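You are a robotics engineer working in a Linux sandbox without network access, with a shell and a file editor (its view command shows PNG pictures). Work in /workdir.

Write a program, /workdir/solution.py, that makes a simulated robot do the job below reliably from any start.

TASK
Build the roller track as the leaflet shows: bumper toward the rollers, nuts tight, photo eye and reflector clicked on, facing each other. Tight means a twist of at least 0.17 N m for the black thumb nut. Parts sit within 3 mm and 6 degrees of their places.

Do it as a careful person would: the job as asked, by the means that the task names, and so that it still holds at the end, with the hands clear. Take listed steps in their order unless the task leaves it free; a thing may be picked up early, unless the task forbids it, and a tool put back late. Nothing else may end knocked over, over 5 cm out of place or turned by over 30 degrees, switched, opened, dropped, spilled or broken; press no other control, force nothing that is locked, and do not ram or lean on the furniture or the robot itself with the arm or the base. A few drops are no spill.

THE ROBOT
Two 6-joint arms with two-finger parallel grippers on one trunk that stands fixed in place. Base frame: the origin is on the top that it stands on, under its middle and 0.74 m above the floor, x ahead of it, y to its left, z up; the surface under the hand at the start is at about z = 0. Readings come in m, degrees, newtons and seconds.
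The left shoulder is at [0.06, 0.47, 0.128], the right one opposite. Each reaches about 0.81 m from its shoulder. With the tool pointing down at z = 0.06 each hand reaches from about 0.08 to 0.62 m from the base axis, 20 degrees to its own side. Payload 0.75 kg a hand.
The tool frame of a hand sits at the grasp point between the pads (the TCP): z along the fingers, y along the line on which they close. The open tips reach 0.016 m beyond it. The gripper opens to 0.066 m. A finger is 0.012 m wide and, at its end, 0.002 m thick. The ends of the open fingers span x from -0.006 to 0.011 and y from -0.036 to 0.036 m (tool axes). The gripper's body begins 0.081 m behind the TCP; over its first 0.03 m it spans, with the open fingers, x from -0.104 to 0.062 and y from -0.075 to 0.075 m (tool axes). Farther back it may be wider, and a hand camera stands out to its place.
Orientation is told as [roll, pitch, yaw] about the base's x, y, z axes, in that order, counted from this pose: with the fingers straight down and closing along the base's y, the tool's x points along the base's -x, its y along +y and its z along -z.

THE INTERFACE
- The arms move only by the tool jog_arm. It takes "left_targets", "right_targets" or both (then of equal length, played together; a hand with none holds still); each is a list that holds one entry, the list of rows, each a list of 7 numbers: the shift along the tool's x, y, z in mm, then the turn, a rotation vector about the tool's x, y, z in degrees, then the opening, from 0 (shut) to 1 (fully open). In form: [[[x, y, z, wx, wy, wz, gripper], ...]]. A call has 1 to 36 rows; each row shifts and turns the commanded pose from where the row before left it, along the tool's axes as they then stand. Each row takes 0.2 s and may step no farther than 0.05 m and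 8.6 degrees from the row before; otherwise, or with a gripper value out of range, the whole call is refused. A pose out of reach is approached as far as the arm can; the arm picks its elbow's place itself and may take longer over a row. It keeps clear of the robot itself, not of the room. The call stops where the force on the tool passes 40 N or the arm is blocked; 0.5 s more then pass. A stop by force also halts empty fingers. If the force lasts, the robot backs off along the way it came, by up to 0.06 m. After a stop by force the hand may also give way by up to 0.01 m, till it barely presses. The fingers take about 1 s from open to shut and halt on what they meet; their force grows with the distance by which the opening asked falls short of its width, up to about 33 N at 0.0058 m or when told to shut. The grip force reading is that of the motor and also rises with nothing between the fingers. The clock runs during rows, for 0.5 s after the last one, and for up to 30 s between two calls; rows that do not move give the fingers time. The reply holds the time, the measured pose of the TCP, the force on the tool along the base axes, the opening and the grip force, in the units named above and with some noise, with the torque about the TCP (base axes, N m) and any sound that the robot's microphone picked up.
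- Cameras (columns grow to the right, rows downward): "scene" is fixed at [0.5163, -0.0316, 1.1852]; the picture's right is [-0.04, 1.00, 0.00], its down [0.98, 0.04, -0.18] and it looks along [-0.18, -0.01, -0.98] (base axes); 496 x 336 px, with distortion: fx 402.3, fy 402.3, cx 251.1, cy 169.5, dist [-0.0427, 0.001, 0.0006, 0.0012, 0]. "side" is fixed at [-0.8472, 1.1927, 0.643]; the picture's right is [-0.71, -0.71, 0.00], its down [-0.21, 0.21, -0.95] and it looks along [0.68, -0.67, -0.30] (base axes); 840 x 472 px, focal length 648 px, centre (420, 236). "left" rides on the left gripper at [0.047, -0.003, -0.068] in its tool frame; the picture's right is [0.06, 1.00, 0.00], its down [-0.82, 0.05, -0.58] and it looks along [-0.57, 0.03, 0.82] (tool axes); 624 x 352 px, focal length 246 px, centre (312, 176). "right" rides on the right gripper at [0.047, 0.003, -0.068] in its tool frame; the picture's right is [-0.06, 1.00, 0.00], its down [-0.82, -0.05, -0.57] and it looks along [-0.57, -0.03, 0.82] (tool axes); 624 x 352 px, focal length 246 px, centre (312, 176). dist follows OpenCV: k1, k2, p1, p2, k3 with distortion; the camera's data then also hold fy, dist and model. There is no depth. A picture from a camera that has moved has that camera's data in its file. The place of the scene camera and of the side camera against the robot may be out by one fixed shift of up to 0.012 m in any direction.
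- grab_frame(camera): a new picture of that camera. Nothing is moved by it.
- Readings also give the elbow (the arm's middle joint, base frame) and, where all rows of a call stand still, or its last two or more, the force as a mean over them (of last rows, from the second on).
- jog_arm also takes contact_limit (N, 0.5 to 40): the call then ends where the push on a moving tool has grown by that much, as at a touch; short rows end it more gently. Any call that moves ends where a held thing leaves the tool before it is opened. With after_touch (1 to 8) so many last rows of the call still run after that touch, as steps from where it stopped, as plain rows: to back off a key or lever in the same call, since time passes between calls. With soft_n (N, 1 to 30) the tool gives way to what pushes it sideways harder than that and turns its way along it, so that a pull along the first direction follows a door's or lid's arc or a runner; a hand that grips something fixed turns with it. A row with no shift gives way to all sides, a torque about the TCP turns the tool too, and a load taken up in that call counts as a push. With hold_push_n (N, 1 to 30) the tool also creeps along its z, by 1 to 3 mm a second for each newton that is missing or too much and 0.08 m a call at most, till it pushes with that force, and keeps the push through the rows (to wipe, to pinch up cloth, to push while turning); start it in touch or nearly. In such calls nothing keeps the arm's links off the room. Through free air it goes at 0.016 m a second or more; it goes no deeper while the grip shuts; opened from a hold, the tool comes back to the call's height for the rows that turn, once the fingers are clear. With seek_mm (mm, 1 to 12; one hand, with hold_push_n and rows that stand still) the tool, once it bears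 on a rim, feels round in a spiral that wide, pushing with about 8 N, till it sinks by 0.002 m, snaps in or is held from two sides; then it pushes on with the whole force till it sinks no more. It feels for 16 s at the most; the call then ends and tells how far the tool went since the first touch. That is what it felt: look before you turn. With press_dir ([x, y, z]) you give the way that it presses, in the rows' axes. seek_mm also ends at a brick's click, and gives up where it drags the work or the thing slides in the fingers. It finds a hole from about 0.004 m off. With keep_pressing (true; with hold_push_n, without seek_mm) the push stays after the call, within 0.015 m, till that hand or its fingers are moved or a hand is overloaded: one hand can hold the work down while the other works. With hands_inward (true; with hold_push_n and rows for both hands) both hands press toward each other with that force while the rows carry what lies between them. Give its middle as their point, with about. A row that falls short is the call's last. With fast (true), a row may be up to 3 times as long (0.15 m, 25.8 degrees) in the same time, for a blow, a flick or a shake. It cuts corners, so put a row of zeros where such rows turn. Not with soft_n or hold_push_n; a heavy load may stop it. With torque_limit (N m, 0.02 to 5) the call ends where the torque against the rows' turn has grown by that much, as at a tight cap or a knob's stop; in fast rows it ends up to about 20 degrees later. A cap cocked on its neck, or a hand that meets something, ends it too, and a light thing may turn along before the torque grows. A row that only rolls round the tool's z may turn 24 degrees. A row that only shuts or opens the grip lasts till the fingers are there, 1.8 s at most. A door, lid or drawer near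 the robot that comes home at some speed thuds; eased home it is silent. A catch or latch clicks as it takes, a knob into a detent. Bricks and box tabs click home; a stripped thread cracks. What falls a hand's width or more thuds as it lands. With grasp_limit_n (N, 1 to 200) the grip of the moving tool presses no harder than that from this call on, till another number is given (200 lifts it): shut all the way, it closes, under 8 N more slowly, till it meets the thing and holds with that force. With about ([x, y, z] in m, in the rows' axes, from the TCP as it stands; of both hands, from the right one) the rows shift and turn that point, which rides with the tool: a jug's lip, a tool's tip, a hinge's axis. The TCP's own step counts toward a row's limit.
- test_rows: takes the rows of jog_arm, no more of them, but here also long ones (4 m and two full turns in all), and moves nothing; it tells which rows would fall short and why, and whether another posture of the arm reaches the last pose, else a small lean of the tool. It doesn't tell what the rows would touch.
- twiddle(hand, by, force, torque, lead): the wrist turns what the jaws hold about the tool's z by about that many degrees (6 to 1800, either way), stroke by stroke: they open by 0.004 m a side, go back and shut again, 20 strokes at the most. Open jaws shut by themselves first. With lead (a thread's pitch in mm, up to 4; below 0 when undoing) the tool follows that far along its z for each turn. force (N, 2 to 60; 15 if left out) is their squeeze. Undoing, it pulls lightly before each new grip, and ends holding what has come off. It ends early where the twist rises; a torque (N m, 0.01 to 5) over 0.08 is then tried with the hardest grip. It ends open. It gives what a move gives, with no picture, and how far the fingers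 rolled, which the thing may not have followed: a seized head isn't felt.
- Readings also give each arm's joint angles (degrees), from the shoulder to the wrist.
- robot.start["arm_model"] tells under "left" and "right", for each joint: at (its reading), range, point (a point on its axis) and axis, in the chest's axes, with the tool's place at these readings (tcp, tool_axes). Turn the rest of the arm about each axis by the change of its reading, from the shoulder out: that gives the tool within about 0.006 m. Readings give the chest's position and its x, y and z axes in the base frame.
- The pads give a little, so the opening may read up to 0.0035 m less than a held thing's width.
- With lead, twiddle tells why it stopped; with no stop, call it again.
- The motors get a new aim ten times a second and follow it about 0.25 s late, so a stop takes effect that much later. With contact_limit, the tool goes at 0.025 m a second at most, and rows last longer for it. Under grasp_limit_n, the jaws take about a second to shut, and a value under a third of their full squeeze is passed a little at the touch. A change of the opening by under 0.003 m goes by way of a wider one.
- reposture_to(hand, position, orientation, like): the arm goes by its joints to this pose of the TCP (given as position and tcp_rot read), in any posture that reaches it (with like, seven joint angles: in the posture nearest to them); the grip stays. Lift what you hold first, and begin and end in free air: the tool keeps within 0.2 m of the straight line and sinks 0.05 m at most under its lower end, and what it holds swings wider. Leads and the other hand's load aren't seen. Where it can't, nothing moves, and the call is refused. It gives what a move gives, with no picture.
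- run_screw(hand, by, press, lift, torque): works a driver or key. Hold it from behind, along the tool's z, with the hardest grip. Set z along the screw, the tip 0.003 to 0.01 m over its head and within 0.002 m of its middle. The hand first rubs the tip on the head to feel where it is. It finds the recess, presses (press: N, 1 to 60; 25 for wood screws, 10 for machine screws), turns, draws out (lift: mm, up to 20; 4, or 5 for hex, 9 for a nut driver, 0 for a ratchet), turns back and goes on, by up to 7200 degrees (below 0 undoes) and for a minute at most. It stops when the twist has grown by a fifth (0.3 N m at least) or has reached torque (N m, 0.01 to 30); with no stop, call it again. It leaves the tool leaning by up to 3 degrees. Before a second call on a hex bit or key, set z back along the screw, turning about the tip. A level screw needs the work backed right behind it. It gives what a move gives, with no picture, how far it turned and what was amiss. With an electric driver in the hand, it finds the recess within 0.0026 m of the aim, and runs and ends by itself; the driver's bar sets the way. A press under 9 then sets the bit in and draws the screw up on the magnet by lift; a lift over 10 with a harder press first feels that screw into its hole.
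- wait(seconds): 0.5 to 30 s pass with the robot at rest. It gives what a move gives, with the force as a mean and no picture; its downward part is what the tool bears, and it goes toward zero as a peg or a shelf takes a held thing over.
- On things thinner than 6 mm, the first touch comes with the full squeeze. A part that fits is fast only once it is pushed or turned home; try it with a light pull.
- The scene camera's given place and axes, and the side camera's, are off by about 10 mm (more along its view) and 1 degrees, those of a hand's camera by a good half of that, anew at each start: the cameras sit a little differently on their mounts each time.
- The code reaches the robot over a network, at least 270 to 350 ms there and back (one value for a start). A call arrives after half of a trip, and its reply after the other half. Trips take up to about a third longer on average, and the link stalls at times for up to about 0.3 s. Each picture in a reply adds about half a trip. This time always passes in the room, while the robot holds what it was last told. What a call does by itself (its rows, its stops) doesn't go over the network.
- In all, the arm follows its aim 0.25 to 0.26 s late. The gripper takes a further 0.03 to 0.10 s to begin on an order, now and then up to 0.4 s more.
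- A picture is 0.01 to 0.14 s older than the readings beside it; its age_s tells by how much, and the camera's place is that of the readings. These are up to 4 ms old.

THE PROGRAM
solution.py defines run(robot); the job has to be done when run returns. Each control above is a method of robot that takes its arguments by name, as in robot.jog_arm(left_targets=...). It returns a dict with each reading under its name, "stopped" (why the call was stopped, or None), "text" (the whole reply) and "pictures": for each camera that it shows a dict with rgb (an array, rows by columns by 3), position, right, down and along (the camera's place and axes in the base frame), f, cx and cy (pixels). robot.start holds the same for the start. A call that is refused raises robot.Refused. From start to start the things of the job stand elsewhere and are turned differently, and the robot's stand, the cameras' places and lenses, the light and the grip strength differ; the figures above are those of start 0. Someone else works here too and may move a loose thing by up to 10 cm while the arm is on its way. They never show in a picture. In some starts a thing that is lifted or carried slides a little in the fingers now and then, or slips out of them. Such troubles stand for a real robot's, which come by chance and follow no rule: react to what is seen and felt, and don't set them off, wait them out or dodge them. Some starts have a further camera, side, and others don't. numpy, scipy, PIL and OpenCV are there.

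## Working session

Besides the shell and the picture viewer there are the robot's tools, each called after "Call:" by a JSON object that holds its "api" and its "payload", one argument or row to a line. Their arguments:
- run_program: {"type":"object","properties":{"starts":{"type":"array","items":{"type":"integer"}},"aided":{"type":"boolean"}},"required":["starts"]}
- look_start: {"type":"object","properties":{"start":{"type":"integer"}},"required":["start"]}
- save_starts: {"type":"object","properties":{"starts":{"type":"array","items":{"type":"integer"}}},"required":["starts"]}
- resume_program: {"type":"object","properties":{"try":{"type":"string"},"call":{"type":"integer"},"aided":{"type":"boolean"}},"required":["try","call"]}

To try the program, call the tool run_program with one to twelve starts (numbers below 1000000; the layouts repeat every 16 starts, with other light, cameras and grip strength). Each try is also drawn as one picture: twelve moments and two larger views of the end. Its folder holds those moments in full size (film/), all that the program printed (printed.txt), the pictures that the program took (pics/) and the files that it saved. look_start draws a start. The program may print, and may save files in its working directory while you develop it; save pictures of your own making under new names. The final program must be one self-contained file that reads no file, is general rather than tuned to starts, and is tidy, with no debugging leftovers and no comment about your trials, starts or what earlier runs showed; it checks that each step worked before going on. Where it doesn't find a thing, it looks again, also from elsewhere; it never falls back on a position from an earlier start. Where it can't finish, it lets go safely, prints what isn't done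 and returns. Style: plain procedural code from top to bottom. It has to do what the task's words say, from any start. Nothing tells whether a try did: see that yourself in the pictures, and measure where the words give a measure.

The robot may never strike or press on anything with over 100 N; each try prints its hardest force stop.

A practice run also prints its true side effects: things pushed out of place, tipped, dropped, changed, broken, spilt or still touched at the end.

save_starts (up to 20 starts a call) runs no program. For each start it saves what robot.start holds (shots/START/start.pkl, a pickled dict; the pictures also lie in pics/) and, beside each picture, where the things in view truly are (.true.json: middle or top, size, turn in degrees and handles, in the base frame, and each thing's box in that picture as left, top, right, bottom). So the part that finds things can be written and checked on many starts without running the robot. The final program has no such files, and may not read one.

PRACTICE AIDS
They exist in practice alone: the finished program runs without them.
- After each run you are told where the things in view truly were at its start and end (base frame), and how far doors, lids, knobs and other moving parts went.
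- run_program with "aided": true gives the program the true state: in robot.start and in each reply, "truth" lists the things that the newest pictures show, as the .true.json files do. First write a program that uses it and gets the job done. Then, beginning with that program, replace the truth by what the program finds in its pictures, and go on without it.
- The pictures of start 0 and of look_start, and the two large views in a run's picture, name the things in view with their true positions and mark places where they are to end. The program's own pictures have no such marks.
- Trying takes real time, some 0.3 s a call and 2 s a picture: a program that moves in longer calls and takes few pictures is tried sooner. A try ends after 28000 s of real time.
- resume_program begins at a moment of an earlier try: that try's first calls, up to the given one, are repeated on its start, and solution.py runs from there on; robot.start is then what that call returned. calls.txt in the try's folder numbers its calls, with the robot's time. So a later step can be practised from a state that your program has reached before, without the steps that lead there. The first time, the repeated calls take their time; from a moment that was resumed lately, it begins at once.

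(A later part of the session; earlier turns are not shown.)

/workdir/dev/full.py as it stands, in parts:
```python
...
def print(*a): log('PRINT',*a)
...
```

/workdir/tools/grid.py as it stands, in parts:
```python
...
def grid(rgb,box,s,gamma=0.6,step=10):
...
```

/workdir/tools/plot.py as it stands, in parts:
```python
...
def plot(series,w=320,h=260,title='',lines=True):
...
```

```bash
cd /workdir && cat src/h_work.py dev/hook.py dev/full.py
```

```text
# ---------------------------------------------------------------- taking, handing over and putting down

def set_grip(hand, opening, **options):
    return play(hand, [arms[hand]['aim']], opening, **options)


def let_go(hand, opening):
    """Opens the fingers and draws them back."""
    set_grip(hand, opening)
    follow(hand, [tool(hand) @ pose(-25 * Z), within_reach(hand, shifted(tool(hand) @ pose(-35 * Z), 15 * Z))], mm=15)


def close_on(way):
    """From a little short of a grip, moves in and closes the fingers. Tells whether they hold the thing's width."""
    hand, thing = way['hand'], way['thing']
    grip = where(thing) @ way['grip']
    follow(hand, [grip @ pose(-35 * Z), grip @ pose(-19 * Z)], way['opening'], 15)
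    hold_at(hand, grip @ pose(-19 * Z), min(1.5, (way['opening'] - way['width']) / 6), 2.5, 4, 16 * Z)
    follow(hand, [grip], mm=8, free=False)
    if carry(tool(hand), 16 * Z)[2] > carry(grip, 16 * Z)[2] + 1.5:
        follow(hand, [shifted(grip, -1 * Z)], free=False)
    log('at grip', unstep(inv(grip) @ tool(hand)))
    set_grip(hand, 0, grasp_limit_n=200)
    log('closed', arms[hand]['opening'], way['width'])
    if not -4 < arms[hand]['opening'] - way['width'] < 2.5:
        let_go(hand, way['opening'])
        return False
    hand_over(thing, hand)
    thing.update(pose=shifted(thing['pose'], -(thing['pose'] @ way['grip'])[1, 3] * Y), width=way['width'], k=way['k'], match=0.7)
    return True


def look_again(hand, thing):
    """A second look, from elsewhere, at a thing that did not show where it should be."""
    pic = look_at(hand, middle(thing), 190, 40)
    if not (pic and observe(thing, pic, 5, 4)):
        world['misses'].append((thing['kind'], middle(thing)))
        lose(thing, 'is not where it was')


def take(way):
    """Picks a thing up as planned, after a close look at it and its neighbours."""
    hand, thing = way['hand'], way['thing']
    park(other(hand))
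    views = [within_reach(hand, where(thing) @ way['grip'] @ pose((x, 0, z))) for x, z in ((25, -55), (0, -55), (25, -35), (0, -35), (-20, -45))]
    view = max(views, key=lambda T: min(10, clearance(T, gripper(0, 56), obstacles())))
    travel(hand, view, 56)
    pic = look(hand)
    if not observe(thing, pic, 4, 2):
        look_again(hand, thing)
        travel(hand, view, 56)
        pic = look(hand)
        observe(thing, pic, 1.5, 1)
    for near in world['things']:
        if near is not thing and near['on'] == 'table' and norm(carry(where(near), KINDS[near['kind']]['cloud']) - view[:3, 3]).min() < 75:
            observe(near, pic, 3, 1.5)
    way = hold(thing, hand, way['k'], obstacles(thing))
    log('hold', way['cost'], way['opening'])
    if not np.isfinite(way['cost']):
        raise Setback(f"there is no room to grip the {thing['kind']}")
    thing['home'] = where(thing)
    if not close_on(way):
        raise Setback(f"the fingers missed the {thing['kind']}")
    follow(hand, [shifted(tool(hand), 15 * Z), within_reach(hand, shifted(tool(hand), 55 * Z))], mm=15)
    observe_held(thing, look(hand))


def pass_across(way):
    """Gives the held thing to the other hand."""
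    giver, thing, then = way['hand'], way['thing'], way['then']
    taker = other(giver)
    park(taker)
    travel(giver, way['meeting'] @ inv(thing['pose']))
    observe_held(thing, look(giver))
    travel(taker, where(thing) @ then['grip'] @ pose(-100 * Z), 56)
    follow(taker, [where(thing) @ then['grip'] @ pose(-45 * Z)], mm=25)
    pose_held = thing['pose']
    passed = observe(thing, look(taker), 4, 2) and close_on(then)
    if passed:
        let_go(giver, way['width'] + 20)
    empty = giver if passed else taker
    follow(empty, [tool(empty) @ pose(-50 * Z)])
    park(empty)
    if not passed:
        thing['pose'] = pose_held
        raise Setback(f"the other hand did not get the {thing['kind']}")
    observe_held(thing, look(taker))


def set_down(thing, spot):
    hand = thing['on']
    _, end, opening = plan_place(hand, thing, inv(thing['pose']), thing['width'], spot, obstacles())
    if end is None:
        raise Setback(f"the {thing['kind']} cannot be put down")
    travel(hand, shifted(end, 25 * Z) @ inv(thing['pose']))
    observe_held(thing, look(hand))
    follow(hand, [shifted(end, height * Z) @ inv(thing['pose']) for height in (15, -3)], mm=5, free=False)
    thing.update(on='table', pose=end)
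    let_go(hand, opening)


def fetch(name, place):
    """Gets a part into a grip that suits its place. One that lies on the bed comes first."""
    for _ in range(4):
        things = list(filter(None, map(held, HANDS)))
        if not things and (world['lost'] is not None or not loose_parts(name)):
            search_table(name)
        things = things or [t for t in loose_parts(name) if over_bed(middle(t))] or loose_parts(name)
        if not things:
            raise Setback(f'no {name} was found')
        if name in CLICKING and 'inspected' not in things[0]:
            inspect(things[0])
        way = plan(things, world['bed'] @ place)
        thing = way['thing']
        log('PLAN', name, way['hand'], way['cost'], 'then' in way, 'spot' in way, middle(thing), 'lean', angle((where(thing) @ way['grip'])[:3, 2], -Z), 'x', way['grip'][0, 3])
        if thing['on'] == 'table':
            take(way)
        if 'then' in way:
            pass_across(way)
        if 'spot' not in way:
            return thing
        set_down(thing, way['spot'])
    raise Setback(f'the {name} could not be brought into the right grip')


# ---------------------------------------------------------------- fitting

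def above(thing, end, height, aside=(0, 0, 0)):
    """The tool's pose that holds a thing this high over its place on the bed."""
    return world['bed'] @ shifted(end, height * Z + aside) @ inv(thing['pose'])


def gaps(thing, end):
    """How far a thing's two key points are from their places, in the bed's axes."""
    keys = KINDS[thing['kind']]['keys']
    return carry(inv(world['bed']) @ where(thing), keys) - carry(end, keys)


def unsettle_bed(mm):
    world['doubt'][30:, 30:] += np.diag([mm, mm, mm / 3]) ** 2


def sight_both(thing):
    """Matches a held thing and the bed to one picture. Tells whether the bed showed."""
    pic = look(thing['on'])
    observe_held(thing, pic)
    return sight_bed(pic) > 0.36


def bring_over(thing, end):
    """Carries a thing to above its place, by way of a pose from which the bed is in plain view."""
    hand, its = thing['on'], KINDS[thing['kind']]
    height = max(its['entry'] + 30, 80 - carry(end, its['cloud'])[:, 2].min())
    aside = unit(carry(inv(world['bed']), SHOULDER[hand]) - end[:3, 3]) * [30, 30, 0]
    park(other(hand))
    travel(hand, above(thing, end, height, aside))
    if not sight_both(thing):
        unsettle_bed(5)
        if not sight_both(thing):
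            find_bed(other(hand))
            raise Setback('the bed is not where it was')
    follow(hand, [above(thing, end, height), above(thing, end, its['entry'] + 7)], mm=20)


def thread_in(thing, end):
    """Lowers a thing until it has started into its place, with a small spiral if it comes to rest on a rim."""
    hand, its = thing['on'], KINDS[thing['kind']]
    entry = its['entry']
    spiral = [0.2 * t * np.array([np.cos(t), np.sin(t), 0]) for t in np.linspace(0, 6 * np.pi, 30)]
    for _ in range(3):
        sight_both(thing)
        ok = hold_at(hand, above(thing, end, entry + 4), 0.6, 2, 5, carry(thing['pose'], its['keys']))
        log('hover', ok, gaps(thing, end).ravel())
        for asides in ([], spiral):
            follow(hand, [above(thing, end, entry - 7, aside) for aside in asides + [0 * Z]], mm=4, free=False)
            sight_both(thing)
            log('wiggled' if asides else 'down', gaps(thing, end).ravel())
            if gaps(thing, end)[:, 2].max() < entry - 3:
                return
        unsettle_bed(1)
        follow(hand, [shifted(tool(hand), 10 * Z)], mm=5, free=False)
    raise Setback(f"the {thing['kind']} does not go in")


def clicked():
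    return world['heard'].rfind('snap') > world['heard'].rfind('pop')


def push_home(thing, end):
    """Lowers a thing onto its seat. The photo eye and the reflector are pushed on until they are heard to snap."""
    world['heard'] = ''
    for push in dict(nut=[-3]).get(thing['kind'], range(2, 15, 2) if thing['kind'] in CLICKING else [2]):
        follow(thing['on'], [above(thing, end, -push)], mm=5, free=False)
        log('seated', push, gaps(thing, end).ravel(), arms[thing['on']]['force'])
        if clicked():
            break


def sits(thing, place):
    """Whether a thing is at its place, or, if it is a nut, on its stud."""
    T = inv(world['bed']) @ where(thing)
    end = min(place @ KINDS[thing['kind']]['twins'], key=lambda end: norm(unstep(inv(end) @ T)[3:]))
    off, turn = gaps(thing, end), unstep(inv(end) @ T)[3:]
    log('result', off.ravel(), turn)
    if thing['kind'] == 'nut':
        return norm(off[0, :2]) < 2.5 and off[0, 2] < 9 and norm(turn[:2]) < 10
    return np.abs(off).max() < 2.5 and ('roller' in thing['kind'] or norm(turn) < 5)


def put(thing, place):
    """Fits a held thing, lets go of it and checks that it sits."""
    hand = thing['on']
    cost, end, opening = plan_place(hand, thing, inv(thing['pose']), thing['width'], world['bed'] @ place, obstacles())
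    if end is None:
        set_down(thing, plan_away(thing))
        raise Setback(f"the {thing['kind']} has turned in the fingers")
    end = inv(world['bed']) @ end
    log('place', cost, opening, 'lean', angle(above(thing, end, 0)[:3, 2], -Z))
    bring_over(thing, end)
    thread_in(thing, end)
    push_home(thing, end)
    thing.update(on='table', pose=world['bed'] @ shifted(end, 5 * (thing['kind'] == 'nut') * Z))
    let_go(hand, opening)
    pic = look(hand)
    unsettle_bed(0.5)
    hand_over(thing, 'bed')
    sight_bed(pic)
    hand_over(thing, 'table')
    if not observe(thing, pic, 1.5, 1) or not sits(thing, place):
        look_again(hand, thing)
        if not sits(thing, place):
            raise Setback(f"the {thing['kind']} does not sit in its place")
    if thing['kind'] in CLICKING and not clicked():
        raise Setback(f"the {thing['kind']} has not clicked on")
    thing.update(on='bed', pose=shifted(end, gaps(thing, end)[0, 2] * (thing['kind'] == 'nut') * Z))


# ---------------------------------------------------------------- tightening

def over_nut(hand, nut, roll, aside=0.0):
    """The pose with the fingertips at a nut's rim and the wrist at this roll. The tool leans only if it must, to reach."""
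    T = pose(where(nut)[:3, 3] + 19.5 * Z, 180 * Y)
    short = within_reach(hand, T)[:3, 3] - T[:3, 3]
    T = turned(T, np.degrees(np.cross(Z, short) / 212), carry(T, 12 * Z))
    return T @ spin(Z, roll - joints_for(hand, T)[5]) @ pose(-aside * X)


def plan_strokes(nut):
    """The hand that turns a nut best, and the wrist's rolls between which it stays clear of what stands near."""
    ways, rolls = [], np.arange(-150, 151, 10)
    for hand in HANDS:
        poses = [over_nut(hand, nut, roll) for roll in rolls]
        marks = ''.join(' o'[int(clearance(T, gripper(0, 66), world['fixtures']) > 12)] for T in poses)
        arc = max(marks.split(' '), key=len)
        cost = angle(poses[15][:3, 2], -Z) + min(strain(hand, poses[15]), 9) + 30 / (len(arc) + 0.1)
        ways.append((cost, hand, rolls[marks.index(arc)], rolls[marks.index(arc) + len(arc) - 1]))
    return min(ways)[1:]


def roll_wrist(hand, by, **options):
    count = int(abs(by) / 22) + 1
    return play(hand, [arms[hand]['aim'] @ spin(Z, by * (k + 1) / count) for k in range(count)], **options)


def nut_gap(hand, nut, place):
    """Looks how high a nut stands over its seat."""
    pic = look(hand)
    unsettle_bed(0.3)
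    sight_bed(pic)
    seen = observe(nut, pic, 1.2, 1)
    log('NUT', seen, gaps(nut, place)[0])
    gap = gaps(nut, place)[0, 2]
    nut['pose'] = shifted(place, max(gap, 0) * Z)
    if not seen:
        raise Setback('a nut is not to be seen on its stud')
    return gap


def tighten(nut, place):
    """Runs a nut down in long, light strokes, and then turns it with a hard grip until the twist has risen."""
    hand, first, last = plan_strokes(nut)
    log('STROKES', hand, first, last)
    park(other(hand))
    travel(hand, within_reach(hand, shifted(over_nut(hand, nut, first), 30 * Z)), 40)
    gap = nut_gap(hand, nut, place)
    for _ in range(3000 // max(last - first, 40)):
        if gap < 0.8:
            break
        hold_at(hand, over_nut(hand, nut, first), 0.7, 1.5, 5, 12 * Z)
        set_grip(hand, 0, grasp_limit_n=12)
        reply = roll_wrist(hand, last - first, torque_limit=0.12)
        log('ROLLED', reply[hand + '_moment'][2], arms[hand]['opening'], gaps(dict(nut, on=hand, pose=pose(19.5 * Z)), place)[0])
        set_grip(hand, 36)
        roll_wrist(hand, first - joints_for(hand, tool(hand))[5])
        gap = nut_gap(hand, nut, place)
        if reply['stopped']:
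            break
    rolls, twists = np.linspace(*np.clip((first + last) / 2 + np.array([-60, 60]), first, last), 13), []
    for _ in range(14):
        follow(hand, [over_nut(hand, nut, roll, 2) for roll in np.linspace(joints_for(hand, tool(hand))[5], rolls[0], 5)[1:]])
        hold_at(hand, over_nut(hand, nut, rolls[0], 2), 0.7, 1.5, 5, 12 * Z)
        set_grip(hand, 0, grasp_limit_n=200)
        reply = follow(hand, [over_nut(hand, nut, roll, 2) for roll in rolls[1:]], free=False, torque_limit=0.3)
        twists.append(reply[hand + '_moment'][2])
        log('HARD', twists[-1], bool(reply['stopped']), arms[hand]['opening'], arms[hand]['force'], gaps(dict(nut, on=hand, pose=pose((2, 0, 19.5))), place)[0])
        set_grip(hand, 36)
        gap = nut_gap(hand, nut, place)
        if gap < 1 and sum(twist > 0.2 for twist in twists) >= 2:
            break
    else:
        raise Setback('a nut does not come tight')
    reply = note(world['robot'].twiddle(hand=hand, by=90, force=15, torque=0.3, lead=1))
    lose_aim(hand)
    log('TWIDDLE', reply['stopped'], gaps(dict(nut, on=hand, pose=pose((2, 0, 19.5))), place)[0])
    let_go(hand, 40)
    nut_gap(hand, nut, place)


# ---------------------------------------------------------------- the job

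def draw_back():
    """After a setback: opens empty fingers a little, and lifts the hands out of the work."""
    unsettle_bed(1.5)
    for hand in sorted(HANDS, key=lambda hand: held(hand) is not None):
        if not held(hand):
            set_grip(hand, max(arms[hand]['opening'] + 6, 66 * arms[hand]['grip']))
        if tool(hand)[2, 3] < 120:
            follow(hand, [shifted(tool(hand), 20 * Z), within_reach(hand, shifted(tool(hand), (130 - tool(hand)[2, 3]) * Z))], mm=12)


def persist(what, action, *arguments):
    """Does a step, and takes it up again after a setback. Tells whether it got done."""
    for attempt in range(8):
        try:
            if attempt:
                draw_back()
            action(*arguments)
            return True
        except (Setback, world['robot'].Refused) as why:
            print(f'{what}: {why}')
    return False


def install(name, place):
    put(fetch(name, place), place)


def make_tight(place):
    tighten(min((t for t in world['things'] if t['kind'] == 'nut'), key=lambda nut: norm(gaps(nut, place)[0])), place)


def plan_away(thing):
    """A free spot at which a held thing can be put down."""
    points, spots = obstacles(), [thing['home']] + sorted(free_spots(thing), key=lambda spot: -spot[2, 2])
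    return next((spot for spot in spots if plan_place(thing['on'], thing, inv(thing['pose']), thing['width'], spot, points, 9)[1] is not None), spots[0])


def stand_clear():
    for thing in list(filter(None, map(held, HANDS))):
        set_down(thing, plan_away(thing))
    for hand in HANDS:
        park(hand)


def run(robot):
    begin(robot)
    steps = [('find the bed', calibrate)]
    undone = [] if persist(*steps.pop()) else ['everything, as the bed was not found']
    for group in places() if not undone else ():
        hand = 'right' if 'roller' in group[0][0] else 'left'
        group.sort(key=lambda part: -norm((world['bed'] @ part[1])[:3, 3] - SHOULDER[hand]))
        steps += [(f'fit the {name}', install, name, place) for name, place in group]
        steps += [('tighten the nut', make_tight, place) for name, place in group if name == 'nut']
    while steps and persist(*steps[0]):
        steps.pop(0)
    undone += [what for what, *_ in steps]
    persist('take the hands away', stand_clear)
    print('Not done: ' + '; '.join(undone) if undone else 'The roller track is built.')
import pickle,time,sys,traceback,os
np.set_printoptions(precision=2,suppress=True,linewidth=200)
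_LOG=open('log.txt','w',buffering=1)
_S=dict(n=0,pics=0,t=0,cur=None)
_print=print
def log(*a): _print(f"[{_S['n']} {_S['t']:.0f}s]",*a,file=_LOG)
def down(x,y,z,yaw=0,pitch=0): return pose((x,y,z),(0,0,yaw))@pose(turn=(0,180+pitch,0))
def truth(name):
    return [t for t in world['truth'] if name in t['name']]
class _R:
    def __init__(s,r): s.r=r; s.start=r.start; s.Refused=r.Refused
    def __getattr__(s,k):
        f=getattr(s.r,k)
        def g(**a):
            if _S['t']>_S.get('limit',1e9): raise Exception('dev time limit')
            r=f(**a); _S['n']+=1; _S['t']=r.get('time',_S['t'])
            if 'truth' in r: world['truth']=r['truth']['things'] if isinstance(r['truth'],dict) else r['truth']
            if k=='grab_frame':
                _flush(); _S['pics']+=1; p=r['pictures'][a['camera']]; _S['raw']=p
            elif k!='test_rows':
                h=a.get('hand') or ('left' if 'left_targets' in a else 'right')
                extra=[l for l in r['text'].split('\n') if not l.startswith(('left_','right_','time','chest')) and 'joints allow' not in l]
                if extra or _S.get('verbose'): log('  >',k,{x:v for x,v in a.items() if 'targets' not in x},'F',r[h+'_ft_force'],'M',r[h+'_moment'],'open',r[h+'_opening'],r[h+'_gripper_force'],' / '.join(extra))
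            return r
        return g
def _flush():
    c=_S['cur']
    if c: pickle.dump(c,open(f"p{c['no']:03d}.pkl",'wb'))
    _S['cur']=None
_look0=look
def look(hand):
    pic=_look0(hand); _S['cur']=dict(no=_S['pics'],call=_S['n'],raw=_S['raw'],hand=hand,pose=pic['pose'],mount=arms[hand]['mount'],opening=arms[hand]['opening'],fits=[]); return pic
_hunt0=hunt
def hunt(pic,shape,T,spread,others=(),**k):
    t=time.process_time(); f=_hunt0(pic,shape,T,spread,others,**k)
    name=([n for n,v in globals().items() if v is shape]+['BED'])[0]
    if _S['cur']: _S['cur']['fits'].append(dict(name=name,prior=inv(pic['pose'])@T,view=inv(pic['pose'])@f['pose'],spread=spread,match=f['match'],others=[(carry(inv(pic['pose']),c),p@pic['pose']) for c,p in others] if name=='ROLLER' else ()))
    log(f"  p{_S['pics']} {name} m{f['match']:.2f} n{f['count']}",unstep(inv(T)@f['pose']),'sd',np.sqrt(np.diag(np.linalg.inv(f['told']+1e-4*np.eye(6)))).round(1),f"{time.process_time()-t:.1f}s"); return f
def checkpoint(name):
    pickle.dump((arms,{k:v for k,v in world.items() if k!='robot'},_S['n']),open(f'ck_{name}.pkl','wb')); log('CHECKPOINT',name)
def restore(robot,f):
    a,w,n=pickle.load(open('/workdir/runs/'+f,'rb')); arms.update(a); world.update(w,robot=robot); _S['n']=n
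def dev(f):
    def run(robot):
        t=robot.start.get('truth')
        if t: world['truth']=t['things'] if isinstance(t,dict) else t
        try: f(_R(robot))
        except Exception: log(traceback.format_exc()); _print(traceback.format_exc()[-150:])
        _flush()
    return run
def view(hand,target,d,yaw,lean):
    T=down(0,0,0,yaw,35-lean); T[:3,3]=np.array(target)-T[:3,:3]@(MOUNT[hand][:3,3]+MOUNT[hand][:3,2]*d); return T
def tpose(t,dz=0): return pose(np.array(t['centre'])*1000+[0,0,dz],(0,0,t['yaw']))
def wspread(T,mm,deg):
    R=T[:3,:3].T; S=np.zeros((6,6)); S[:3,:3]=R*mm; S[3:,3:]=R*deg; return S

_play0=play
_MV=open('moves.txt','w')
def play(hand,aims,grip=None,**o):
    a=arms[hand]; before=joints(hand,a['read']); a0=joints(hand,a['aim']); sag=a['sag'].copy(); who=sys._getframe(1).f_code.co_name+'<'+sys._getframe(2).f_code.co_name
    try: return _play0(hand,aims,grip,**o)
    finally: _print(_S['n'],_S['t'],hand,who,len(aims),int(held(hand) is not None),*np.r_[before,a0,joints(hand,aims[-1]),joints(hand,a['read']),sag,a['force']].round(3),file=_MV,flush=True)
_hold0=hold_at
def hold_at(hand,T,mm=0.6,high=2.0,tries=6,point=(0,0,0)):
    e=[]; ok=False
    for k in range(tries+1):
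        off=carry(tool(hand),np.reshape(point,(-1,3)))-carry(T,np.reshape(point,(-1,3))); e.append(off[norm(off[:,:2]).argmax()].round(1))
        if norm(off[:,:2]).max()<mm and np.abs(off[:,2]).max()<high: ok=True; break
        if k<tries: follow(hand,[T])
    log('  hold_at',ok,*e); return ok
_S['limit']=2300
def print(*a): log('PRINT',*a)
_persist=persist
def persist(what,*a):
    log('=====',what,f'cpu {time.process_time():.0f}'); r=_persist(what,*a); _S['step']=_S.get('step',0)+1; checkpoint(f"{_S['step']:02d}"); return r
run=dev(run)
```

```bash
cd /workdir && ls runs | tail -30; ls runs/021_start59 | head -20; ls runs/021_start59/*.txt; grep -c . runs/021_start*/moves.txt; sed -n 150,260p runs/021_start59/log.txt | cut -c1-220
```

```text
017_start24
017_start25
017_start26
017_start27
018_start28
018_start29
018_start31
018_start32
018_start36
018_start37
018_start39
018_start41
019_start48
019_start49
019_start50
019_start51
019_start52
019_start53
020_start48
020_start49
020_start50
020_start51
020_start52
020_start53
021_start54
021_start56
021_start58
021_start59
021_start62
021_start66
calls.txt
ck_01.pkl
ck_02.pkl
ck_03.pkl
ck_04.pkl
ck_05.pkl
ck_06.pkl
ck_07.pkl
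ck_08.pkl
ck_09.pkl
ck_10.pkl
ck_11.pkl
ck_12.pkl
ck_13.pkl
ck_14.pkl
ck_15.pkl
ck_16.pkl
ck_17.pkl
ck_18.pkl
ck_19.pkl
runs/021_start59/calls.txt
runs/021_start59/log.txt
runs/021_start59/moves.txt
runs/021_start59/printed.txt
runs/021_start54/moves.txt:304
runs/021_start56/moves.txt:222
runs/021_start58/moves.txt:309
runs/021_start59/moves.txt:575
runs/021_start62/moves.txt:163
runs/021_start66/moves.txt:375
[174 360s]   p58 BED m0.49 n373 [-0.09 -0.08 -0.02 -0.02  0.03 -0.  ] sd [0.3 0.2 0.7 0.2 0.4 0.1] 0.0s
[174 360s]   p58 ROLLER m0.60 n167 [ 2.15 -1.59  2.52  0.    0.42  0.12] sd [ 0.2  0.1  0.6 99.6  0.6  0.1] 0.0s
[174 360s] result [0.81 2.14 2.97 0.44 2.14 2.09] [ 0.    0.42 -0.05]
[176 364s]   p59 ROLLER m0.46 n167 [-2.94  0.3   1.72 -0.    0.18 -0.44] sd [ 0.4  0.3  0.6 99.9  1.4  0.7] 0.0s
[176 364s] result [-1.03 -0.79  5.18 -0.83 -0.8   3.45] [-0.    0.62 -0.46]
[176 364s] PRINT fit the steel roller: the steel roller does not sit in its place
[178 366s] PLAN steel roller left 0.33341926702426494 False False [314.26  73.12  34.41] lean 0.7616117211469947 x 16.8000000000064
[183 385s]   p60 ROLLER m0.51 n174 [ 4.16 -0.16  0.24 -0.01 -0.87  0.9 ] sd [ 0.4  0.4  0.8 97.6  0.6  0.3] 0.0s
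[183 385s] hold 0.1111111111111111 30
[184 388s]   hold_at True [-0.   0.3  1.1]
[185 389s] at grip [ 0.37 -0.38 -0.26  0.08  0.04 -0.25]
[186 390s] closed 18.700000000000003 20
[188 392s]   p61 ROLLER m0.41 n172 [-1.72 -0.72 -1.38  0.01 -0.91  0.52] sd [ 0.2  0.3  0.4 99.8  0.3  0.2] 0.0s
[188 392s]   p61 ROLLER m0.44 n172 [ 0.28  1.08  0.5   0.11 -1.78  1.48] sd [ 0.1  0.2  0.3 25.4  0.2  0.2] 0.1s
[188 392s] place 0.14302520516187078 30 lean 2.135077878290279
[190 395s]   p62 ROLLER m0.44 n168 [-1.89 -1.14 -1.5  -0.    0.55 -0.65] sd [ 0.2  0.3  0.4 89.6  0.3  0.2] 0.0s
[190 395s]   p62 BED m0.69 n568 [ 0.98 -0.18 -0.11  0.02 -0.04  0.13] sd [0.2 0.2 0.4 0.4 0.2 0.1] 0.0s
[192 397s]   p63 ROLLER m0.52 n171 [-0.18 -1.33 -1.26 -0.06  2.06 -1.13] sd [ 0.2  0.3  0.4 98.5  0.4  0.2] 0.0s
[192 397s]   p63 BED m0.46 n386 [-0.41  0.37 -0.15 -0.05 -0.16  0.06] sd [0.1 0.1 0.2 0.1 0.1 0.1] 0.1s
[194 400s]   hold_at True [-2.7 -0.5 -0.3] [-0.6 -0.1 -1.4] [-0.4 -0.1 -1.2]
[194 400s] hover True [-0.1  -0.41 14.1   0.14 -0.42 13.82]
[196 401s]   p64 ROLLER m0.58 n165 [-0.04  0.39  0.91 -0.01  2.73 -1.39] sd [  0.1   0.2   0.4 100.    0.3   0.2] 0.0s
[196 401s]   p64 BED m0.42 n524 [-0.06 -0.1   0.18 -0.07 -0.04  0.  ] sd [0.1 0.1 0.3 0.1 0.2 0.1] 0.1s
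[196 401s] down [-0.03  1.13  9.49 -1.22  0.99  3.45]
[198 409s]   p65 ROLLER m0.54 n173 [-0.13  0.03 -0.13  0.01  0.05 -0.11] sd [ 0.1  0.2  0.4 99.3  0.3  0.2] 0.0s
[198 409s]   p65 BED m0.54 n510 [-0.03  0.04  0.75 -0.05 -0.07  0.03] sd [0.2 0.1 0.3 0.1 0.2 0.1] 0.0s
[198 409s] wiggled [-0.82  0.25  2.16 -0.79  0.25  2.46]
[199 411s] seated 2 [0.45 0.99 0.78 0.69 0.99 1.34] [-2.   3.3  6.7]
[202 414s]   p66 BED m0.55 n913 [ 0.05  0.34  0.25 -0.01 -0.01 -0.01] sd [0.2 0.1 0.2 0.2 0.2 0.1] 0.1s
[202 414s]   p66 ROLLER m0.50 n184 [ 0.53  0.93  1.09  0.    1.1  -0.22] sd [ 0.2  0.4  0.8 99.9  0.8  0.5] 0.0s
[202 414s] result [-0.36  0.55  2.61 -0.52  0.52  0.2 ] [ 0.    0.96 -0.47]
[204 421s]   p67 ROLLER m0.53 n162 [-3.12  2.3   2.85 -0.   -1.12  0.52] sd [ 0.2  0.4  0.6 99.2  1.2  0.8] 0.0s
[204 421s] result [-1.33 -2.52  4.89 -0.78 -2.52  5.28] [-0.   -0.27 -0.12]
[204 421s] PRINT fit the steel roller: the steel roller does not sit in its place
[206 424s] PLAN steel roller left 0.3333377263951962 False False [312.74  72.67  35.18] lean 0.17220095114481943 x 16.8000000000064
[208 431s]   p68 ROLLER m0.50 n181 [ 3.33 -1.49 -2.63  0.    1.38 -0.17] sd [ 0.5  0.5  0.9 99.8  0.7  0.4] 0.0s
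[208 431s] hold 0.1111111111111111 30
[209 433s]   hold_at True [-1.1 -0.6  0.2]
[210 434s] at grip [0.57 0.72 0.86 0.03 0.18 0.06]
[211 436s] closed 18.700000000000003 20
[213 438s]   p69 ROLLER m0.47 n166 [ 0.01 -0.68 -1.4  -0.   -0.18 -0.12] sd [ 0.2  0.2  0.3 97.8  0.3  0.2] 0.0s
[213 438s]   p69 ROLLER m0.49 n161 [-0.09 -0.9  -1.72  0.01 -0.09 -0.16] sd [ 0.2  0.3  0.4 63.7  0.3  0.2] 0.1s
[213 438s] place 0.14426267179299737 30 lean 14.95904524411777
[215 446s]   p70 ROLLER m0.53 n164 [-0.49  0.01  0.06  0.   -0.45  0.46] sd [ 0.2  0.2  0.3 99.3  0.3  0.2] 0.0s
[215 446s]   p70 BED m0.62 n559 [-1.17 -1.6  -0.28  0.    0.06 -0.02] sd [0.3 0.2 0.6 0.2 0.4 0.1] 0.0s
[217 448s]   p71 ROLLER m0.61 n159 [ 0.22  0.18  0.62 -0.   -0.24  0.28] sd [ 0.2  0.2  0.3 97.5  0.2  0.2] 0.0s
[217 448s]   p71 BED m0.54 n390 [ 0.18  0.05 -0.22  0.03  0.05  0.06] sd [0.1 0.1 0.3 0.1 0.2 0.1] 0.0s
[218 450s]   hold_at True [-2.7  0.9  3.5] [-0.3  0.1 -0.2]
[218 450s] hover True [-0.14 -0.26 14.61 -0.15 -0.26 14.81]
[220 452s]   p72 ROLLER m0.58 n162 [-0.04 -0.11 -0.24  0.    0.02 -0.04] sd [ 0.2  0.2  0.3 99.9  0.3  0.2] 0.0s
[220 452s]   p72 BED m0.47 n326 [-0.1   0.19  0.03  0.02  0.04 -0.01] sd [0.1 0.1 0.3 0.1 0.2 0.1] 0.0s
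[220 452s] down [ 0.22  0.36  3.15 -0.1   0.36  3.29]
[221 453s] seated 2 [ 0.48 -0.13  0.91  0.31 -0.13  1.  ] [ 2.3 -7.  10.8]
[224 456s]   p73 BED m0.52 n484 [-0.03 -0.12 -0.22 -0.   -0.02 -0.06] sd [0.2 0.2 0.5 0.2 0.3 0.1] 0.0s
[224 456s]   p73 ROLLER m0.55 n174 [-0.05  0.26  0.36  0.    1.15  0.91] sd [ 0.2  0.4  0.6 98.4  0.5  0.3] 0.0s
[224 456s] result [ 0.7   0.04  0.92  0.17  0.05 -0.24] [ 0.01  0.43 -0.36]
[224 456s] CHECKPOINT 05
[224 456s] ===== fit the steel roller cpu 40
[224 456s] PLAN steel roller right 0.2450403960144397 False False [ 332.63 -290.95   19.63] lean 0.484456073011205 x 16.8000000000064
[227 468s]   p74 ROLLER m0.38 n183 [-0.34 -0.9  -0.56 -0.    1.12 -0.21] sd [  0.5   0.1   0.9 100.    0.7   0.2] 0.0s
[227 468s]   p74 ROLLER m0.47 n186 [ 2.61 -0.69  1.91 -0.    0.28 -0.34] sd [ 0.4  0.3  0.8 99.7  0.8  0.3] 0.0s
[227 468s] hold 0.1111111111111111 30
[229 471s]   hold_at True [ 1.6 -0.1 -0.4] [-0.7 -0.1 -0.4]
[230 472s] at grip [ 0.26  0.    0.36 -0.17  0.04  0.03]
[231 474s] closed 18.700000000000003 20
[233 476s]   p75 ROLLER m0.42 n156 [-0.21 -0.24 -0.19 -0.01 -0.91  0.19] sd [ 0.1  0.1  0.3 99.7  0.3  0.1] 0.0s
[233 476s]   p75 ROLLER m0.43 n156 [-0.2  -0.24 -0.16 -0.02 -0.95  0.19] sd [ 0.1  0.1  0.4 82.4  0.3  0.1] 0.1s
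[233 476s] place 0.14333495855251083 30 lean 14.748253125109052
[237 495s]   p76 ROLLER m0.47 n159 [-0.97  0.26 -0.66  0.01 -0.59 -0.19] sd [ 0.2  0.1  0.3 99.1  0.3  0.1] 0.0s
[237 495s]   p76 BED m0.15 n77 [-0.13  0.36 -0.04  0.01  0.06  0.17] sd [21.7 13.4 17.9  8.5 13.4 11.3] 0.0s
[238 495s]   p77 ROLLER m0.46 n158 [ 0.01 -0.01 -0.1  -0.   -0.02  0.02] sd [ 0.2  0.1  0.3 99.7  0.3  0.1] 0.0s
[238 495s]   p77 BED m0.23 n105 [-5.66  1.87 -0.03  0.    0.01  1.54] sd [1.2 3.4 5.2 3.5 2.3 1.8] 0.2s
[241 506s]   p78 BED m0.40 n622 [-5.47  2.86  4.46 -0.44 -0.04 -0.09] sd [ 1.7  1.8 11.2  3.   3.2  0.5] 0.0s
[241 506s]   p78 BED m0.49 n622 [-19.68  -3.61   7.49   0.44   0.05   0.2 ] sd [ 1.6  1.7 10.   2.6  2.8  0.4] 0.0s
[241 506s]   p78 BED m0.38 n616 [-19.15   2.94   4.36  -0.45  -0.07   0.09] sd [ 3.1  2.1 13.3  3.   4.7  0.6] 0.0s
[241 506s]   p78 BED m0.49 n622 [19.44 -3.43  6.37  0.44  0.14  0.17] sd [1.6 1.7 9.8 2.6 2.8 0.4] 0.0s
[241 506s]   p78 BED m0.41 n616 [33.51  3.01  5.24 -0.46  0.02 -0.07] sd [ 1.6  1.8 10.8  2.9  3.2  0.5] 0.0s
[241 506s]   p78 BED m0.38 n618 [-33.34  -2.97   3.39   0.44  -0.12   0.03] sd [ 2.2  2.1 13.8  3.   3.4  0.5] 0.0s
[243 511s]   p79 BED m0.13 n1493 [-4.73 -4.91 -7.12  0.12  0.03 -0.86] sd [0.4 0.8 1.3 1.  1.  0.3] 0.3s
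[243 511s]   p79 BED m0.14 n1466 [-22.04   8.14  -6.25  -0.06   0.27  -0.55] sd [0.4 0.8 1.8 0.9 1.  0.3] 0.3s
[243 511s]   p79 BED m0.10 n1615 [-5.9  -4.37  4.08 -0.    0.11 -0.86] sd [0.7 0.5 1.3 0.7 0.9 0.3] 0.3s
[243 511s]   p79 BED m0.08 n1732 [-7.9  -4.09  2.69 -0.02 -0.06  0.75] sd [0.9 0.7 1.7 1.  1.  0.3] 0.3s
[243 511s]   p79 BED m0.04 n823 [-8.58 -1.    4.59 -0.07 -0.11 -1.38] sd [2.5 1.9 3.7 2.  1.3 0.6] 0.2s
[243 511s]   p79 BED m0.05 n781 [-8.89  2.76 -7.22 -0.12  0.   -0.88] sd [3.7 2.2 5.3 3.  1.7 0.6] 0.2s
[245 520s]   p80 BED m0.39 n1763 [-19.66 -10.34   1.03   0.27  -0.29   5.35] sd [0.3 0.2 0.5 0.5 0.4 0.1] 0.2s
[245 520s]   p80 BED m0.31 n1887 [-14.74   7.54   1.88   0.43   0.35   5.06] sd [0.4 0.3 0.7 0.6 0.5 0.1] 0.2s
[245 520s]   p80 BED m0.29 n1697 [10.27 -4.37  2.41 -0.12 -0.42  5.16] sd [0.4 0.3 0.7 0.9 0.6 0.2] 0.2s
[245 520s]   p80 BED m0.28 n1809 [-9.92  4.25  1.89  0.16  0.49  5.05] sd [0.4 0.3 0.8 0.8 0.6 0.2] 0.2s
[245 520s]   p80 BED m0.27 n1533 [ 4.55 -1.3   2.31 -0.17 -0.27  5.05] sd [0.5 0.4 1.  0.9 0.8 0.2] 0.2s
[245 520s]   p80 BED m0.24 n1688 [-4.61  1.31  2.5   0.17  0.29  5.07] sd [0.5 0.4 1.  1.  0.8 0.2] 0.3s
[248 534s]   p81 BED m0.38 n1670 [ 1.1  -4.07  0.81  0.42  0.11  0.1 ] sd [0.3 0.3 0.6 0.6 0.4 0.1] 0.2s
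[248 534s]   p81 BED m0.48 n1631 [-0.8   4.07  0.74 -0.43 -0.14  0.14] sd [0.3 0.2 0.5 0.5 0.3 0.1] 0.2s
[248 534s]   p81 BED m0.34 n1581 [ 6.27 -4.14  0.92  0.28  0.05  0.12] sd [0.3 0.3 0.6 0.7 0.5 0.1] 0.3s
[248 534s]   p81 BED m0.34 n1574 [-6.44  4.28  1.07 -0.07  0.07  0.13] sd [0.3 0.3 0.6 0.7 0.5 0.1] 0.2s
[248 534s]   p81 BED m0.29 n1765 [-3.83 -3.99  0.85  0.29  0.03  0.12] sd [0.4 0.3 0.7 0.8 0.5 0.2] 0.3s
[248 534s]   p81 BED m0.31 n1679 [ 3.88  4.    0.87 -0.34 -0.08  0.11] sd [0.3 0.3 0.6 0.8 0.4 0.1] 0.3s
[248 534s]   p81 BED m0.49 n1585 [ 0.11  0.15  0.2  -0.01 -0.03  0.01] sd [0.3 0.2 0.5 0.5 0.3 0.1] 0.9s
[248 534s] PRINT fit the steel roller: the bed is not where it was
[249 538s] PLAN steel roller right 0.13389451487664475 False False [ 266.98 -469.78  262.63] lean 1.038366673872085 x 16.8000000000064
[249 538s] place 0.1434914387143561 30 lean 14.784018781601477
[253 556s]   p82 ROLLER m0.45 n156 [ 0.82 -0.11  0.19 -0.01  0.26  0.19] sd [ 0.1  0.1  0.4 97.   0.3  0.1] 0.0s
[253 556s]   p82 BED m0.36 n90 [ 0.5   0.48  0.09 -0.    0.02  0.64] sd [9.1 4.3 5.4 2.8 4.4 3.5] 0.0s
[254 556s]   p83 ROLLER m0.46 n156 [-0.04  0.    0.01 -0.    0.05 -0.02] sd [ 0.1  0.1  0.3 98.8  0.3  0.1] 0.0s
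[254 556s]   p83 BED m0.35 n100 [-3.81  0.48  0.07 -0.01  0.01  0.55] sd [3.2 3.2 4.4 3.  3.5 2.8] 0.2s
[257 567s]   p84 BED m0.40 n623 [-5.42  2.98  5.1  -0.45 -0.05 -0.09] sd [ 1.7  1.8 11.2  3.1  3.3  0.5] 0.0s
[257 567s]   p84 BED m0.48 n622 [-19.55  -3.6    7.38   0.44   0.04   0.19] sd [ 1.6  1.7 10.   2.6  2.9  0.4] 0.0s
[257 567s]   p84 BED m0.39 n616 [-19.21   2.96   4.42  -0.46  -0.06   0.06] sd [ 3.2  2.1 13.2  2.9  5.   0.6] 0.0s
[257 567s]   p84 BED m0.48 n622 [19.53 -3.43  6.54  0.44  0.14  0.16] sd [1.6 1.7 9.9 2.6 2.8 0.4] 0.0s
[257 567s]   p84 BED m0.41 n616 [33.35  2.96  5.01 -0.46  0.04 -0.08] sd [ 1.7  1.8 10.9  3.   3.3  0.5] 0.0s
[257 567s]   p84 BED m0.39 n619 [-33.41  -2.99   3.93   0.47  -0.14   0.21] sd [ 2.1  2.  13.   3.   3.3  0.5] 0.0s
[259 572s]   p85 BED m0.08 n1615 [ 5.43  3.27 -1.3  -0.16  0.01  1.56] sd [1.2 0.5 1.4 0.8 1.6 0.3] 0.3s
```

```bash
cd /workdir && grep -h hold_at runs/021_start*/log.txt | awk '{print $4, gsub(/\[/,"[")-1}' | sort | uniq -c; grep hold_at runs/021_start*/log.txt | grep False | cut -c1-260 | head -30; python - <<'E'
import numpy as np
np.set_printoptions(precision=2,suppress=True,linewidth=220)
for l in open('/workdir/runs/021_start66/moves.txt'):
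    f=l.split()
    if 113<=int(f[0])<=123 or 140<=int(f[0])<=149:
        v=np.array(f[6:],float); b,a0,a1,r,sag=v[:30].reshape(5,6)
        print(f[0],f[2][0],f[3][:16],f[4],f[5],'ang',r[:3].round(0),'daim',(a1-a0)[[0,1,2,4]],'dread',(r-b)[[0,1,2,4]],'r-a',(r-a1)[[0,1,2,4]],'sag',sag[[0,1,2,4]],v[30:].round(0))
E
```

```text
      5 False 5
     29 False 6
     52 True 1
     46 True 2
     26 True 3
     16 True 4
     16 True 5
     11 True 6
runs/021_start54/log.txt:[79 190s]   hold_at False [ 1.1  1.2 -0. ] [-1.   0.6 -5.2] [-0.2  1.1 -3.3] [ 0.  -1.8 -0.1] [ 0.   1.  -1.4] [-0.2  1.1  0.9]
runs/021_start54/log.txt:[127 294s]   hold_at False [ 1.6 -1.3  2.1] [ 1.6 -0.1 -0.8] [-0.5  0.4 -0.9] [-0.5  0.3 -0.9] [-0.7 -0.5 -2.2] [-0.3 -0.7 -1.5]
runs/021_start54/log.txt:[177 397s]   hold_at False [ 3.3 -0.4  3.3] [2.1 0.7 1.3] [ 0.3 -0.3 -2.6] [-0.9 -0.5 -2.9] [ 0.7  0.5 -1.8] [-0.6 -1.1 -3.2]
runs/021_start54/log.txt:[245 534s]   hold_at False [ 0.8 -1.9  2.9] [-0.8  0.1 -1.5] [ 0.2 -0.7 -4.1] [ 1.3  0.4 -1.1] [ 0.6  0.  -2.5] [ 0.5  0.  -2.3]
runs/021_start54/log.txt:[316 660s]   hold_at False [-0.8 -0.7  2.5] [-0.4  0.1 -2.6] [-0.6  0.2 -3.1] [-0.4  0.3 -2.1] [-0.7 -0.8 -2.1] [-0.5  0.7 -1.2]
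runs/021_start54/log.txt:[413 827s]   hold_at False [1.3 1.2 3.8] [ 0.3 -1.1 -1.7] [ 0.6  0.2 -2.7] [-0.5  1.5 -3. ] [ 0.4 -1.5  0.5] [-1.   0.5  0.5]
runs/021_start56/log.txt:[118 260s]   hold_at False [-1.7 -6.6  9.5] [-1.1 -2.   1.9] [-0.2 -0.7 -0.2] [-0.9 -0.  -1.3] [ 0.2  0.8 -1.1] [ 1.4 -0.8 -1.1]
runs/021_start56/log.txt:[160 338s]   hold_at False [-1.7 -3.3  5. ] [-1.2  0.9 -3.9] [1.4 0.  4.7] [0.7 0.1 2.9] [0.9 0.3 1.3] [-1.  -0.3  0.5]
runs/021_start56/log.txt:[209 420s]   hold_at False [ 0.6 -1.1  8.6] [ 0.4 -0.3  1.1] [2.8 0.4 1.7] [ 0.8  0.8 -1.2] [ 0.6 -0.9  4. ] [-1.4 -0.4 -0.4]
runs/021_start56/log.txt:[220 439s]   hold_at False [ 0.8 -4.4  8.8] [-1.7 -0.6 -4.7] [-1.3  0.4 -1.7] [-0.3  0.4 -1.9] [-0.1  0.2 -3. ] [-0.4  0.2 -1.6]
runs/021_start56/log.txt:[253 495s]   hold_at False [-1.4 -2.7  2.4] [ 1.   0.6 -2.3] [ 0.8  1.  -2.4] [ 0.8 -0.4  1.9] [ 0.2  0.8 -1.4] [ 0.7 -0.3  1.8]
runs/021_start56/log.txt:[264 513s]   hold_at False [ 1.2 -3.   2.3] [ 0.5  0.2 -2.1] [-1.6  0.  -1.2] [ 0.5 -0.4  0.7] [1.  0.  0.5] [ 0.2  1.1 -1.2]
runs/021_start56/log.txt:[306 590s]   hold_at False [-0.9 -6.5 -4.7] [ 1.8 -0.4  2.4] [ 0.5 -0.5  0.6] [-1.3 -0.2 -0.3] [-0.8 -1.2 -0.5] [-0.4 -0.5 -0.4]
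runs/021_start56/log.txt:[317 609s]   hold_at False [-1.8 -5.5  3.2] [ 0.5 -1.   1.3] [0.8 0.4 0.7] [-0.9  0.2  0.4] [ 0.4 -0.6  1.7] [-0.6  1.2 -3.5]
runs/021_start58/log.txt:[117 266s]   hold_at False [ 3.1 -1.8  2.4] [2.8 1.1 1.6] [ 1.7  0.6 -0.5] [ 0.8  0.5 -0.6] [-1.5  0.5 -1. ] [-1.3 -1.  -2.1]
runs/021_start58/log.txt:[163 364s]   hold_at False [-0.5 -1.1  1.6] [-0.6  0.6 -2.2] [-0.7 -0.1 -3.5] [-0.9 -1.2 -3.8] [-0.8  0.3 -1.6] [-0.8  0.4 -1.2]
runs/021_start58/log.txt:[190 423s]   hold_at False [1.  0.7 1.7] [ 2.2 -1.3 -0.1] [0.3 0.7 0.7] [0.5 0.6 1.2] [0.5 0.6 1.1] [ 1.1 -0.7  0.8]
runs/021_start58/log.txt:[214 471s]   hold_at False [ 0.9 -1.3  2.7] [ 0.6  0.8 -0.4] [1.5 1.  1.8] [ 0.8 -0.7 -1.1] [1.  0.3 0.6] [0.9 0.9 0.2]
runs/021_start58/log.txt:[257 579s]   hold_at False [ 6.3 -3.4  4.2] [ 2.6 -0.6 -0.2] [ 0.3  0.8 -0.3] [ 0.7 -0.5 -0.3] [1.2 0.3 0.7] [0.9 0.2 0.5]
runs/021_start58/log.txt:[303 664s]   hold_at False [ 2.9 -3.   3.2] [ 2.4 -2.2  0.9] [ 2.1 -0.9  0. ] [-1.6 -0.3 -1.6] [-0.9 -0.4 -0.4] [0.  0.8 1.1]
runs/021_start59/log.txt:[103 232s]   hold_at False [1.1 1.9 0.3] [ 0.8 -0.6 -0.5] [-1.  -0.3 -2.6] [-0.6  1.5 -3. ] [ 0.9 -1.3  1.1] [-0.4  0.2 -2.8]
runs/021_start59/log.txt:[125 267s]   hold_at False [1.5 0.9 2.6] [-0.7  0.  -1. ] [-0.2 -0.2 -2.7] [ 1.3  0.1 -2.2] [ 0.5  1.1 -2.1] [ 0.6 -0.8 -0.8]
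runs/021_start59/log.txt:[320 760s]   hold_at False [1.3 5.6 5.4] [ 0.4  1.7 -2.5] [ 0.3  0.9 -2.5] [ 0.3 -0.7 -2.4] [ 0.3 -1.1 -2.3] [ 0.6 -0.6 -1.4]
runs/021_start59/log.txt:[331 777s]   hold_at False [ 0.3 -8.9  7.1] [-1.1  1.5  5.3] [1.5 0.4 2.8] [-0.6 -0.5  0.3] [0.1 1.  0.7] [-0.6 -1.   0.2]
runs/021_start59/log.txt:[377 861s]   hold_at False [-1.5  1.6  1.7] [ 1.5 -0.4 -0.3] [ 1.3 -0.6 -1.2] [ 0.4 -1.2 -1.9] [ 0.8 -0.3 -0.9] [ 0.7  0.1 -0.5]
runs/021_start59/log.txt:[643 1364s]   hold_at False [ 4.1 -1.9  2. ] [ 0.1 -0.4 -2. ] [ 0.5 -0.3  0. ] [ 0.8 -0.7 -1.2] [ 0.8 -0.5 -0.2] [ 1.6  0.2 -0.4]
runs/021_start59/log.txt:[717 1501s]   hold_at False [-1.1 -0.6  1.7] [-0.1 -1.2 -0.5] [1.8 1.  3. ] [-1.4 -0.2 -1.5] [0.8 0.8 2.4] [0.6 0.4 2.1]
runs/021_start62/log.txt:[79 194s]   hold_at False [-0.3 -1.   2.9] [-1.7  0.5 -3.1] [-0.9  0.7 -3.7] [ 0.4 -0.6  0.1] [ 0.7 -0.4 -0.7] [ 0.6 -0.  -0.6]
runs/021_start66/log.txt:[235 532s]   hold_at False [ 3.2 -1.6  1.2] [ 0.4 -0.8 -6.4] [-0.3 -0.8 -4.3] [ 0.4 -0.5 -3.4] [ 0.6  0.3 -1. ] [ 0.6  0.3 -0.8]
runs/021_start66/log.txt:[470 1047s]   hold_at False [  6.3 -37.4  47.5] [  4.8 -29.9  38.9] [  5.3 -28.9  37.3] [  5.3 -28.8  37.1] [  5.2 -28.7  37. ]
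113 r follow<take 6 1 ang [ 82.  16. 105.] daim [-0.14 -7.53 -5.03  9.73] dread [ 0.06 -6.45 -3.8   9.59] r-a [-0.03  1.04  0.58 -0.55] sag [-0.09  0.43 -0.02 -0.25] [-0.  0. -8.]
115 r follow<travel 27 1 ang [55. 45. 56.] daim [-26.77  30.01 -48.16  -4.41] dread [-26.5   28.91 -49.25  -3.51] r-a [ 0.16 -0.19 -0.39  0.34] sag [-0.06  0.42  0.06 -0.3 ] [1. 1. 4.]
117 r follow<bring_ove 5 1 ang [56. 54. 47.] daim [ 0.35  9.02 -8.26 -0.76] dread [ 0.07  9.46 -9.24 -0.11] r-a [-0.13  0.08 -0.88  0.65] sag [-0.02  0.45  0.07  0.07] [2. 2. 3.]
119 r follow<hold_at 1 1 ang [55. 55. 49.] daim [-0.83 -1.97  2.99 -4.26] dread [-0.48  0.31  1.84 -3.45] r-a [ 0.15  2.33 -1.6   1.19] sag [-0.02  0.61 -0.23  0.3 ] [12. 18. -3.]
120 r follow<hold_at 1 1 ang [55. 54. 50.] daim [ 0.21 -0.52  0.44 -0.33] dread [-0.02 -0.78  1.22 -1.11] r-a [-0.08  2.07 -0.83  0.41] sag [-0.02  1.14 -0.67  0.64] [12. 18. -2.]
121 r follow<hold_at 1 1 ang [55. 54. 50.] daim [ 0.04 -0.11 -1.04  0.56] dread [ 0.04 -0.04 -0.35  0.61] r-a [-0.08  2.14 -0.14  0.46] sag [-0.04  1.25 -0.55  0.47] [ 4.  4. -7.]
122 r follow<hold_at 1 1 ang [55. 54. 50.] daim [-0.07 -0.08  0.6  -0.46] dread [-0.03 -0.17  0.12 -0.45] r-a [-0.04  2.05 -0.62  0.48] sag [-0.03  1.33 -0.57  0.53] [10. 13. -5.]
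123 r follow<thread_in 4 1 ang [55. 54. 51.] daim [ 0.05  1.93  1.23 -1.52] dread [ 0.05  0.01  0.93 -1.43] r-a [-0.04  0.12 -0.92  0.57] sag [-0.04  1.35 -0.55  0.46] [1. 2. 4.]
140 r follow<travel 52 1 ang [67. 48. 54.] daim [ 19.29  36.41 -50.92   6.49] dread [ 19.33  35.84 -52.21   7.13] r-a [ 0.05  0.15 -0.75  0.48] sag [-0.01  0.33 -0.05 -0.04] [-0.  2.  4.]
142 r follow<bring_ove 5 1 ang [66. 58. 43.] daim [ -0.74  10.24 -11.2    1.85] dread [ -0.54  10.29 -11.48   1.93] r-a [ 0.23  0.19 -0.7   0.41] sag [ 0.21  0.75 -0.27  0.25] [0. 3. 3.]
144 r follow<hold_at 1 1 ang [66. 58. 44.] daim [ 0.09 -1.89  1.84 -2.29] dread [ 0.03  0.18  1.25 -1.99] r-a [ 0.14  2.   -0.72  0.38] sag [ 0.11  0.8  -0.25  0.23] [ 9. 20. -3.]
145 r follow<hold_at 1 1 ang [66. 58. 44.] daim [-0.07 -0.25 -0.43  0.27] dread [-0.   -0.01 -0.06  0.43] r-a [ 0.21  2.25 -0.35  0.54] sag [ 0.12  1.05 -0.26  0.21] [ 0. -1. -7.]
146 r follow<hold_at 1 1 ang [66. 58. 44.] daim [-0.   -0.2   0.19 -0.39] dread [ 0.01 -0.13 -0.09 -0.12] r-a [ 0.22  2.31 -0.62  0.8 ] sag [ 0.13  1.25 -0.28  0.34] [ 5. 11. -4.]
147 r follow<hold_at 1 1 ang [66. 58. 44.] daim [-0.03 -0.13  0.29 -0.08] dread [-0.01 -0.05 -0.01 -0.04] r-a [ 0.24  2.4  -0.93  0.84] sag [ 0.14  1.38 -0.33  0.42] [ 7. 16. -4.]
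148 r follow<hold_at 1 1 ang [66. 58. 44.] daim [ 0.02 -0.11  0.08 -0.06] dread [-0.01 -0.25  0.15 -0.11] r-a [ 0.21  2.26 -0.86  0.79] sag [ 0.15  1.49 -0.38  0.49] [10. 22. -3.]
149 r follow<thread_in 4 1 ang [66. 58. 45.] daim [ 0.02  1.89  0.94 -1.41] dread [-0.17  0.05  0.61 -1.39] r-a [ 0.02  0.41 -1.19  0.81] sag [ 0.15  1.53 -0.38  0.52] [1. 3. 5.]
```

```bash
cd /workdir && cat > dev/fric.py <<'E'
import numpy as np,glob,sys
import matplotlib; matplotlib.use('Agg'); import matplotlib.pyplot as plt
np.set_printoptions(precision=2,suppress=True,linewidth=220)
rows=[]
for fn in sorted(glob.glob('/workdir/runs/021_start*/moves.txt')):
    for l in open(fn):
        f=l.split(); v=np.array(f[6:],float)
        rows.append((fn[-12:-10],f[2],f[3],int(f[4]),int(f[5]),v))
from collections import Counter
print(Counter(r[2] for r in rows))
fig,ax=plt.subplots(2,3,figsize=(16,9))
for j in range(6):
    a=ax.flat[j]
    for r in rows:
        if r[2] in('follow<hold_at','follow<bring_over','follow<take','follow<let_go'):
            b,a0,a1,rd,sag=r[5][:30].reshape(5,6)
            d=(rd-b)[j]
            if abs(d)>0.3 and np.sign(d)==np.sign((a1-a0)[j]):
                q=np.radians(rd)
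                tau=[rd[0],306*np.sin(q[1])*1.5+300*np.sin(q[1]+q[2]),300*np.sin(q[1]+q[2])+60*np.sin(q[1]+q[2]+q[4]),rd[3],np.degrees(q[1]+q[2]+q[4]),rd[5]][j]
                a.plot(tau,(rd-a1)[j],'.',color='r' if d>0 else 'b',ms=3 if r[2]!='follow<hold_at' else 6,alpha=.6)
    a.set_ylim(-2.6,2.6) if j in(1,2,4) else a.set_ylim(-1,1); a.grid(); a.set_title(str(j))
plt.tight_layout(); plt.savefig('v/a.png',dpi=70)
E
python dev/fric.py
```

```text
Traceback (most recent call last):
  File "/workdir/dev/fric.py", line 2, in <module>
    import matplotlib; matplotlib.use('Agg'); import matplotlib.pyplot as plt
    ^^^^^^^^^^^^^^^^^
ModuleNotFoundError: No module named 'matplotlib'
```

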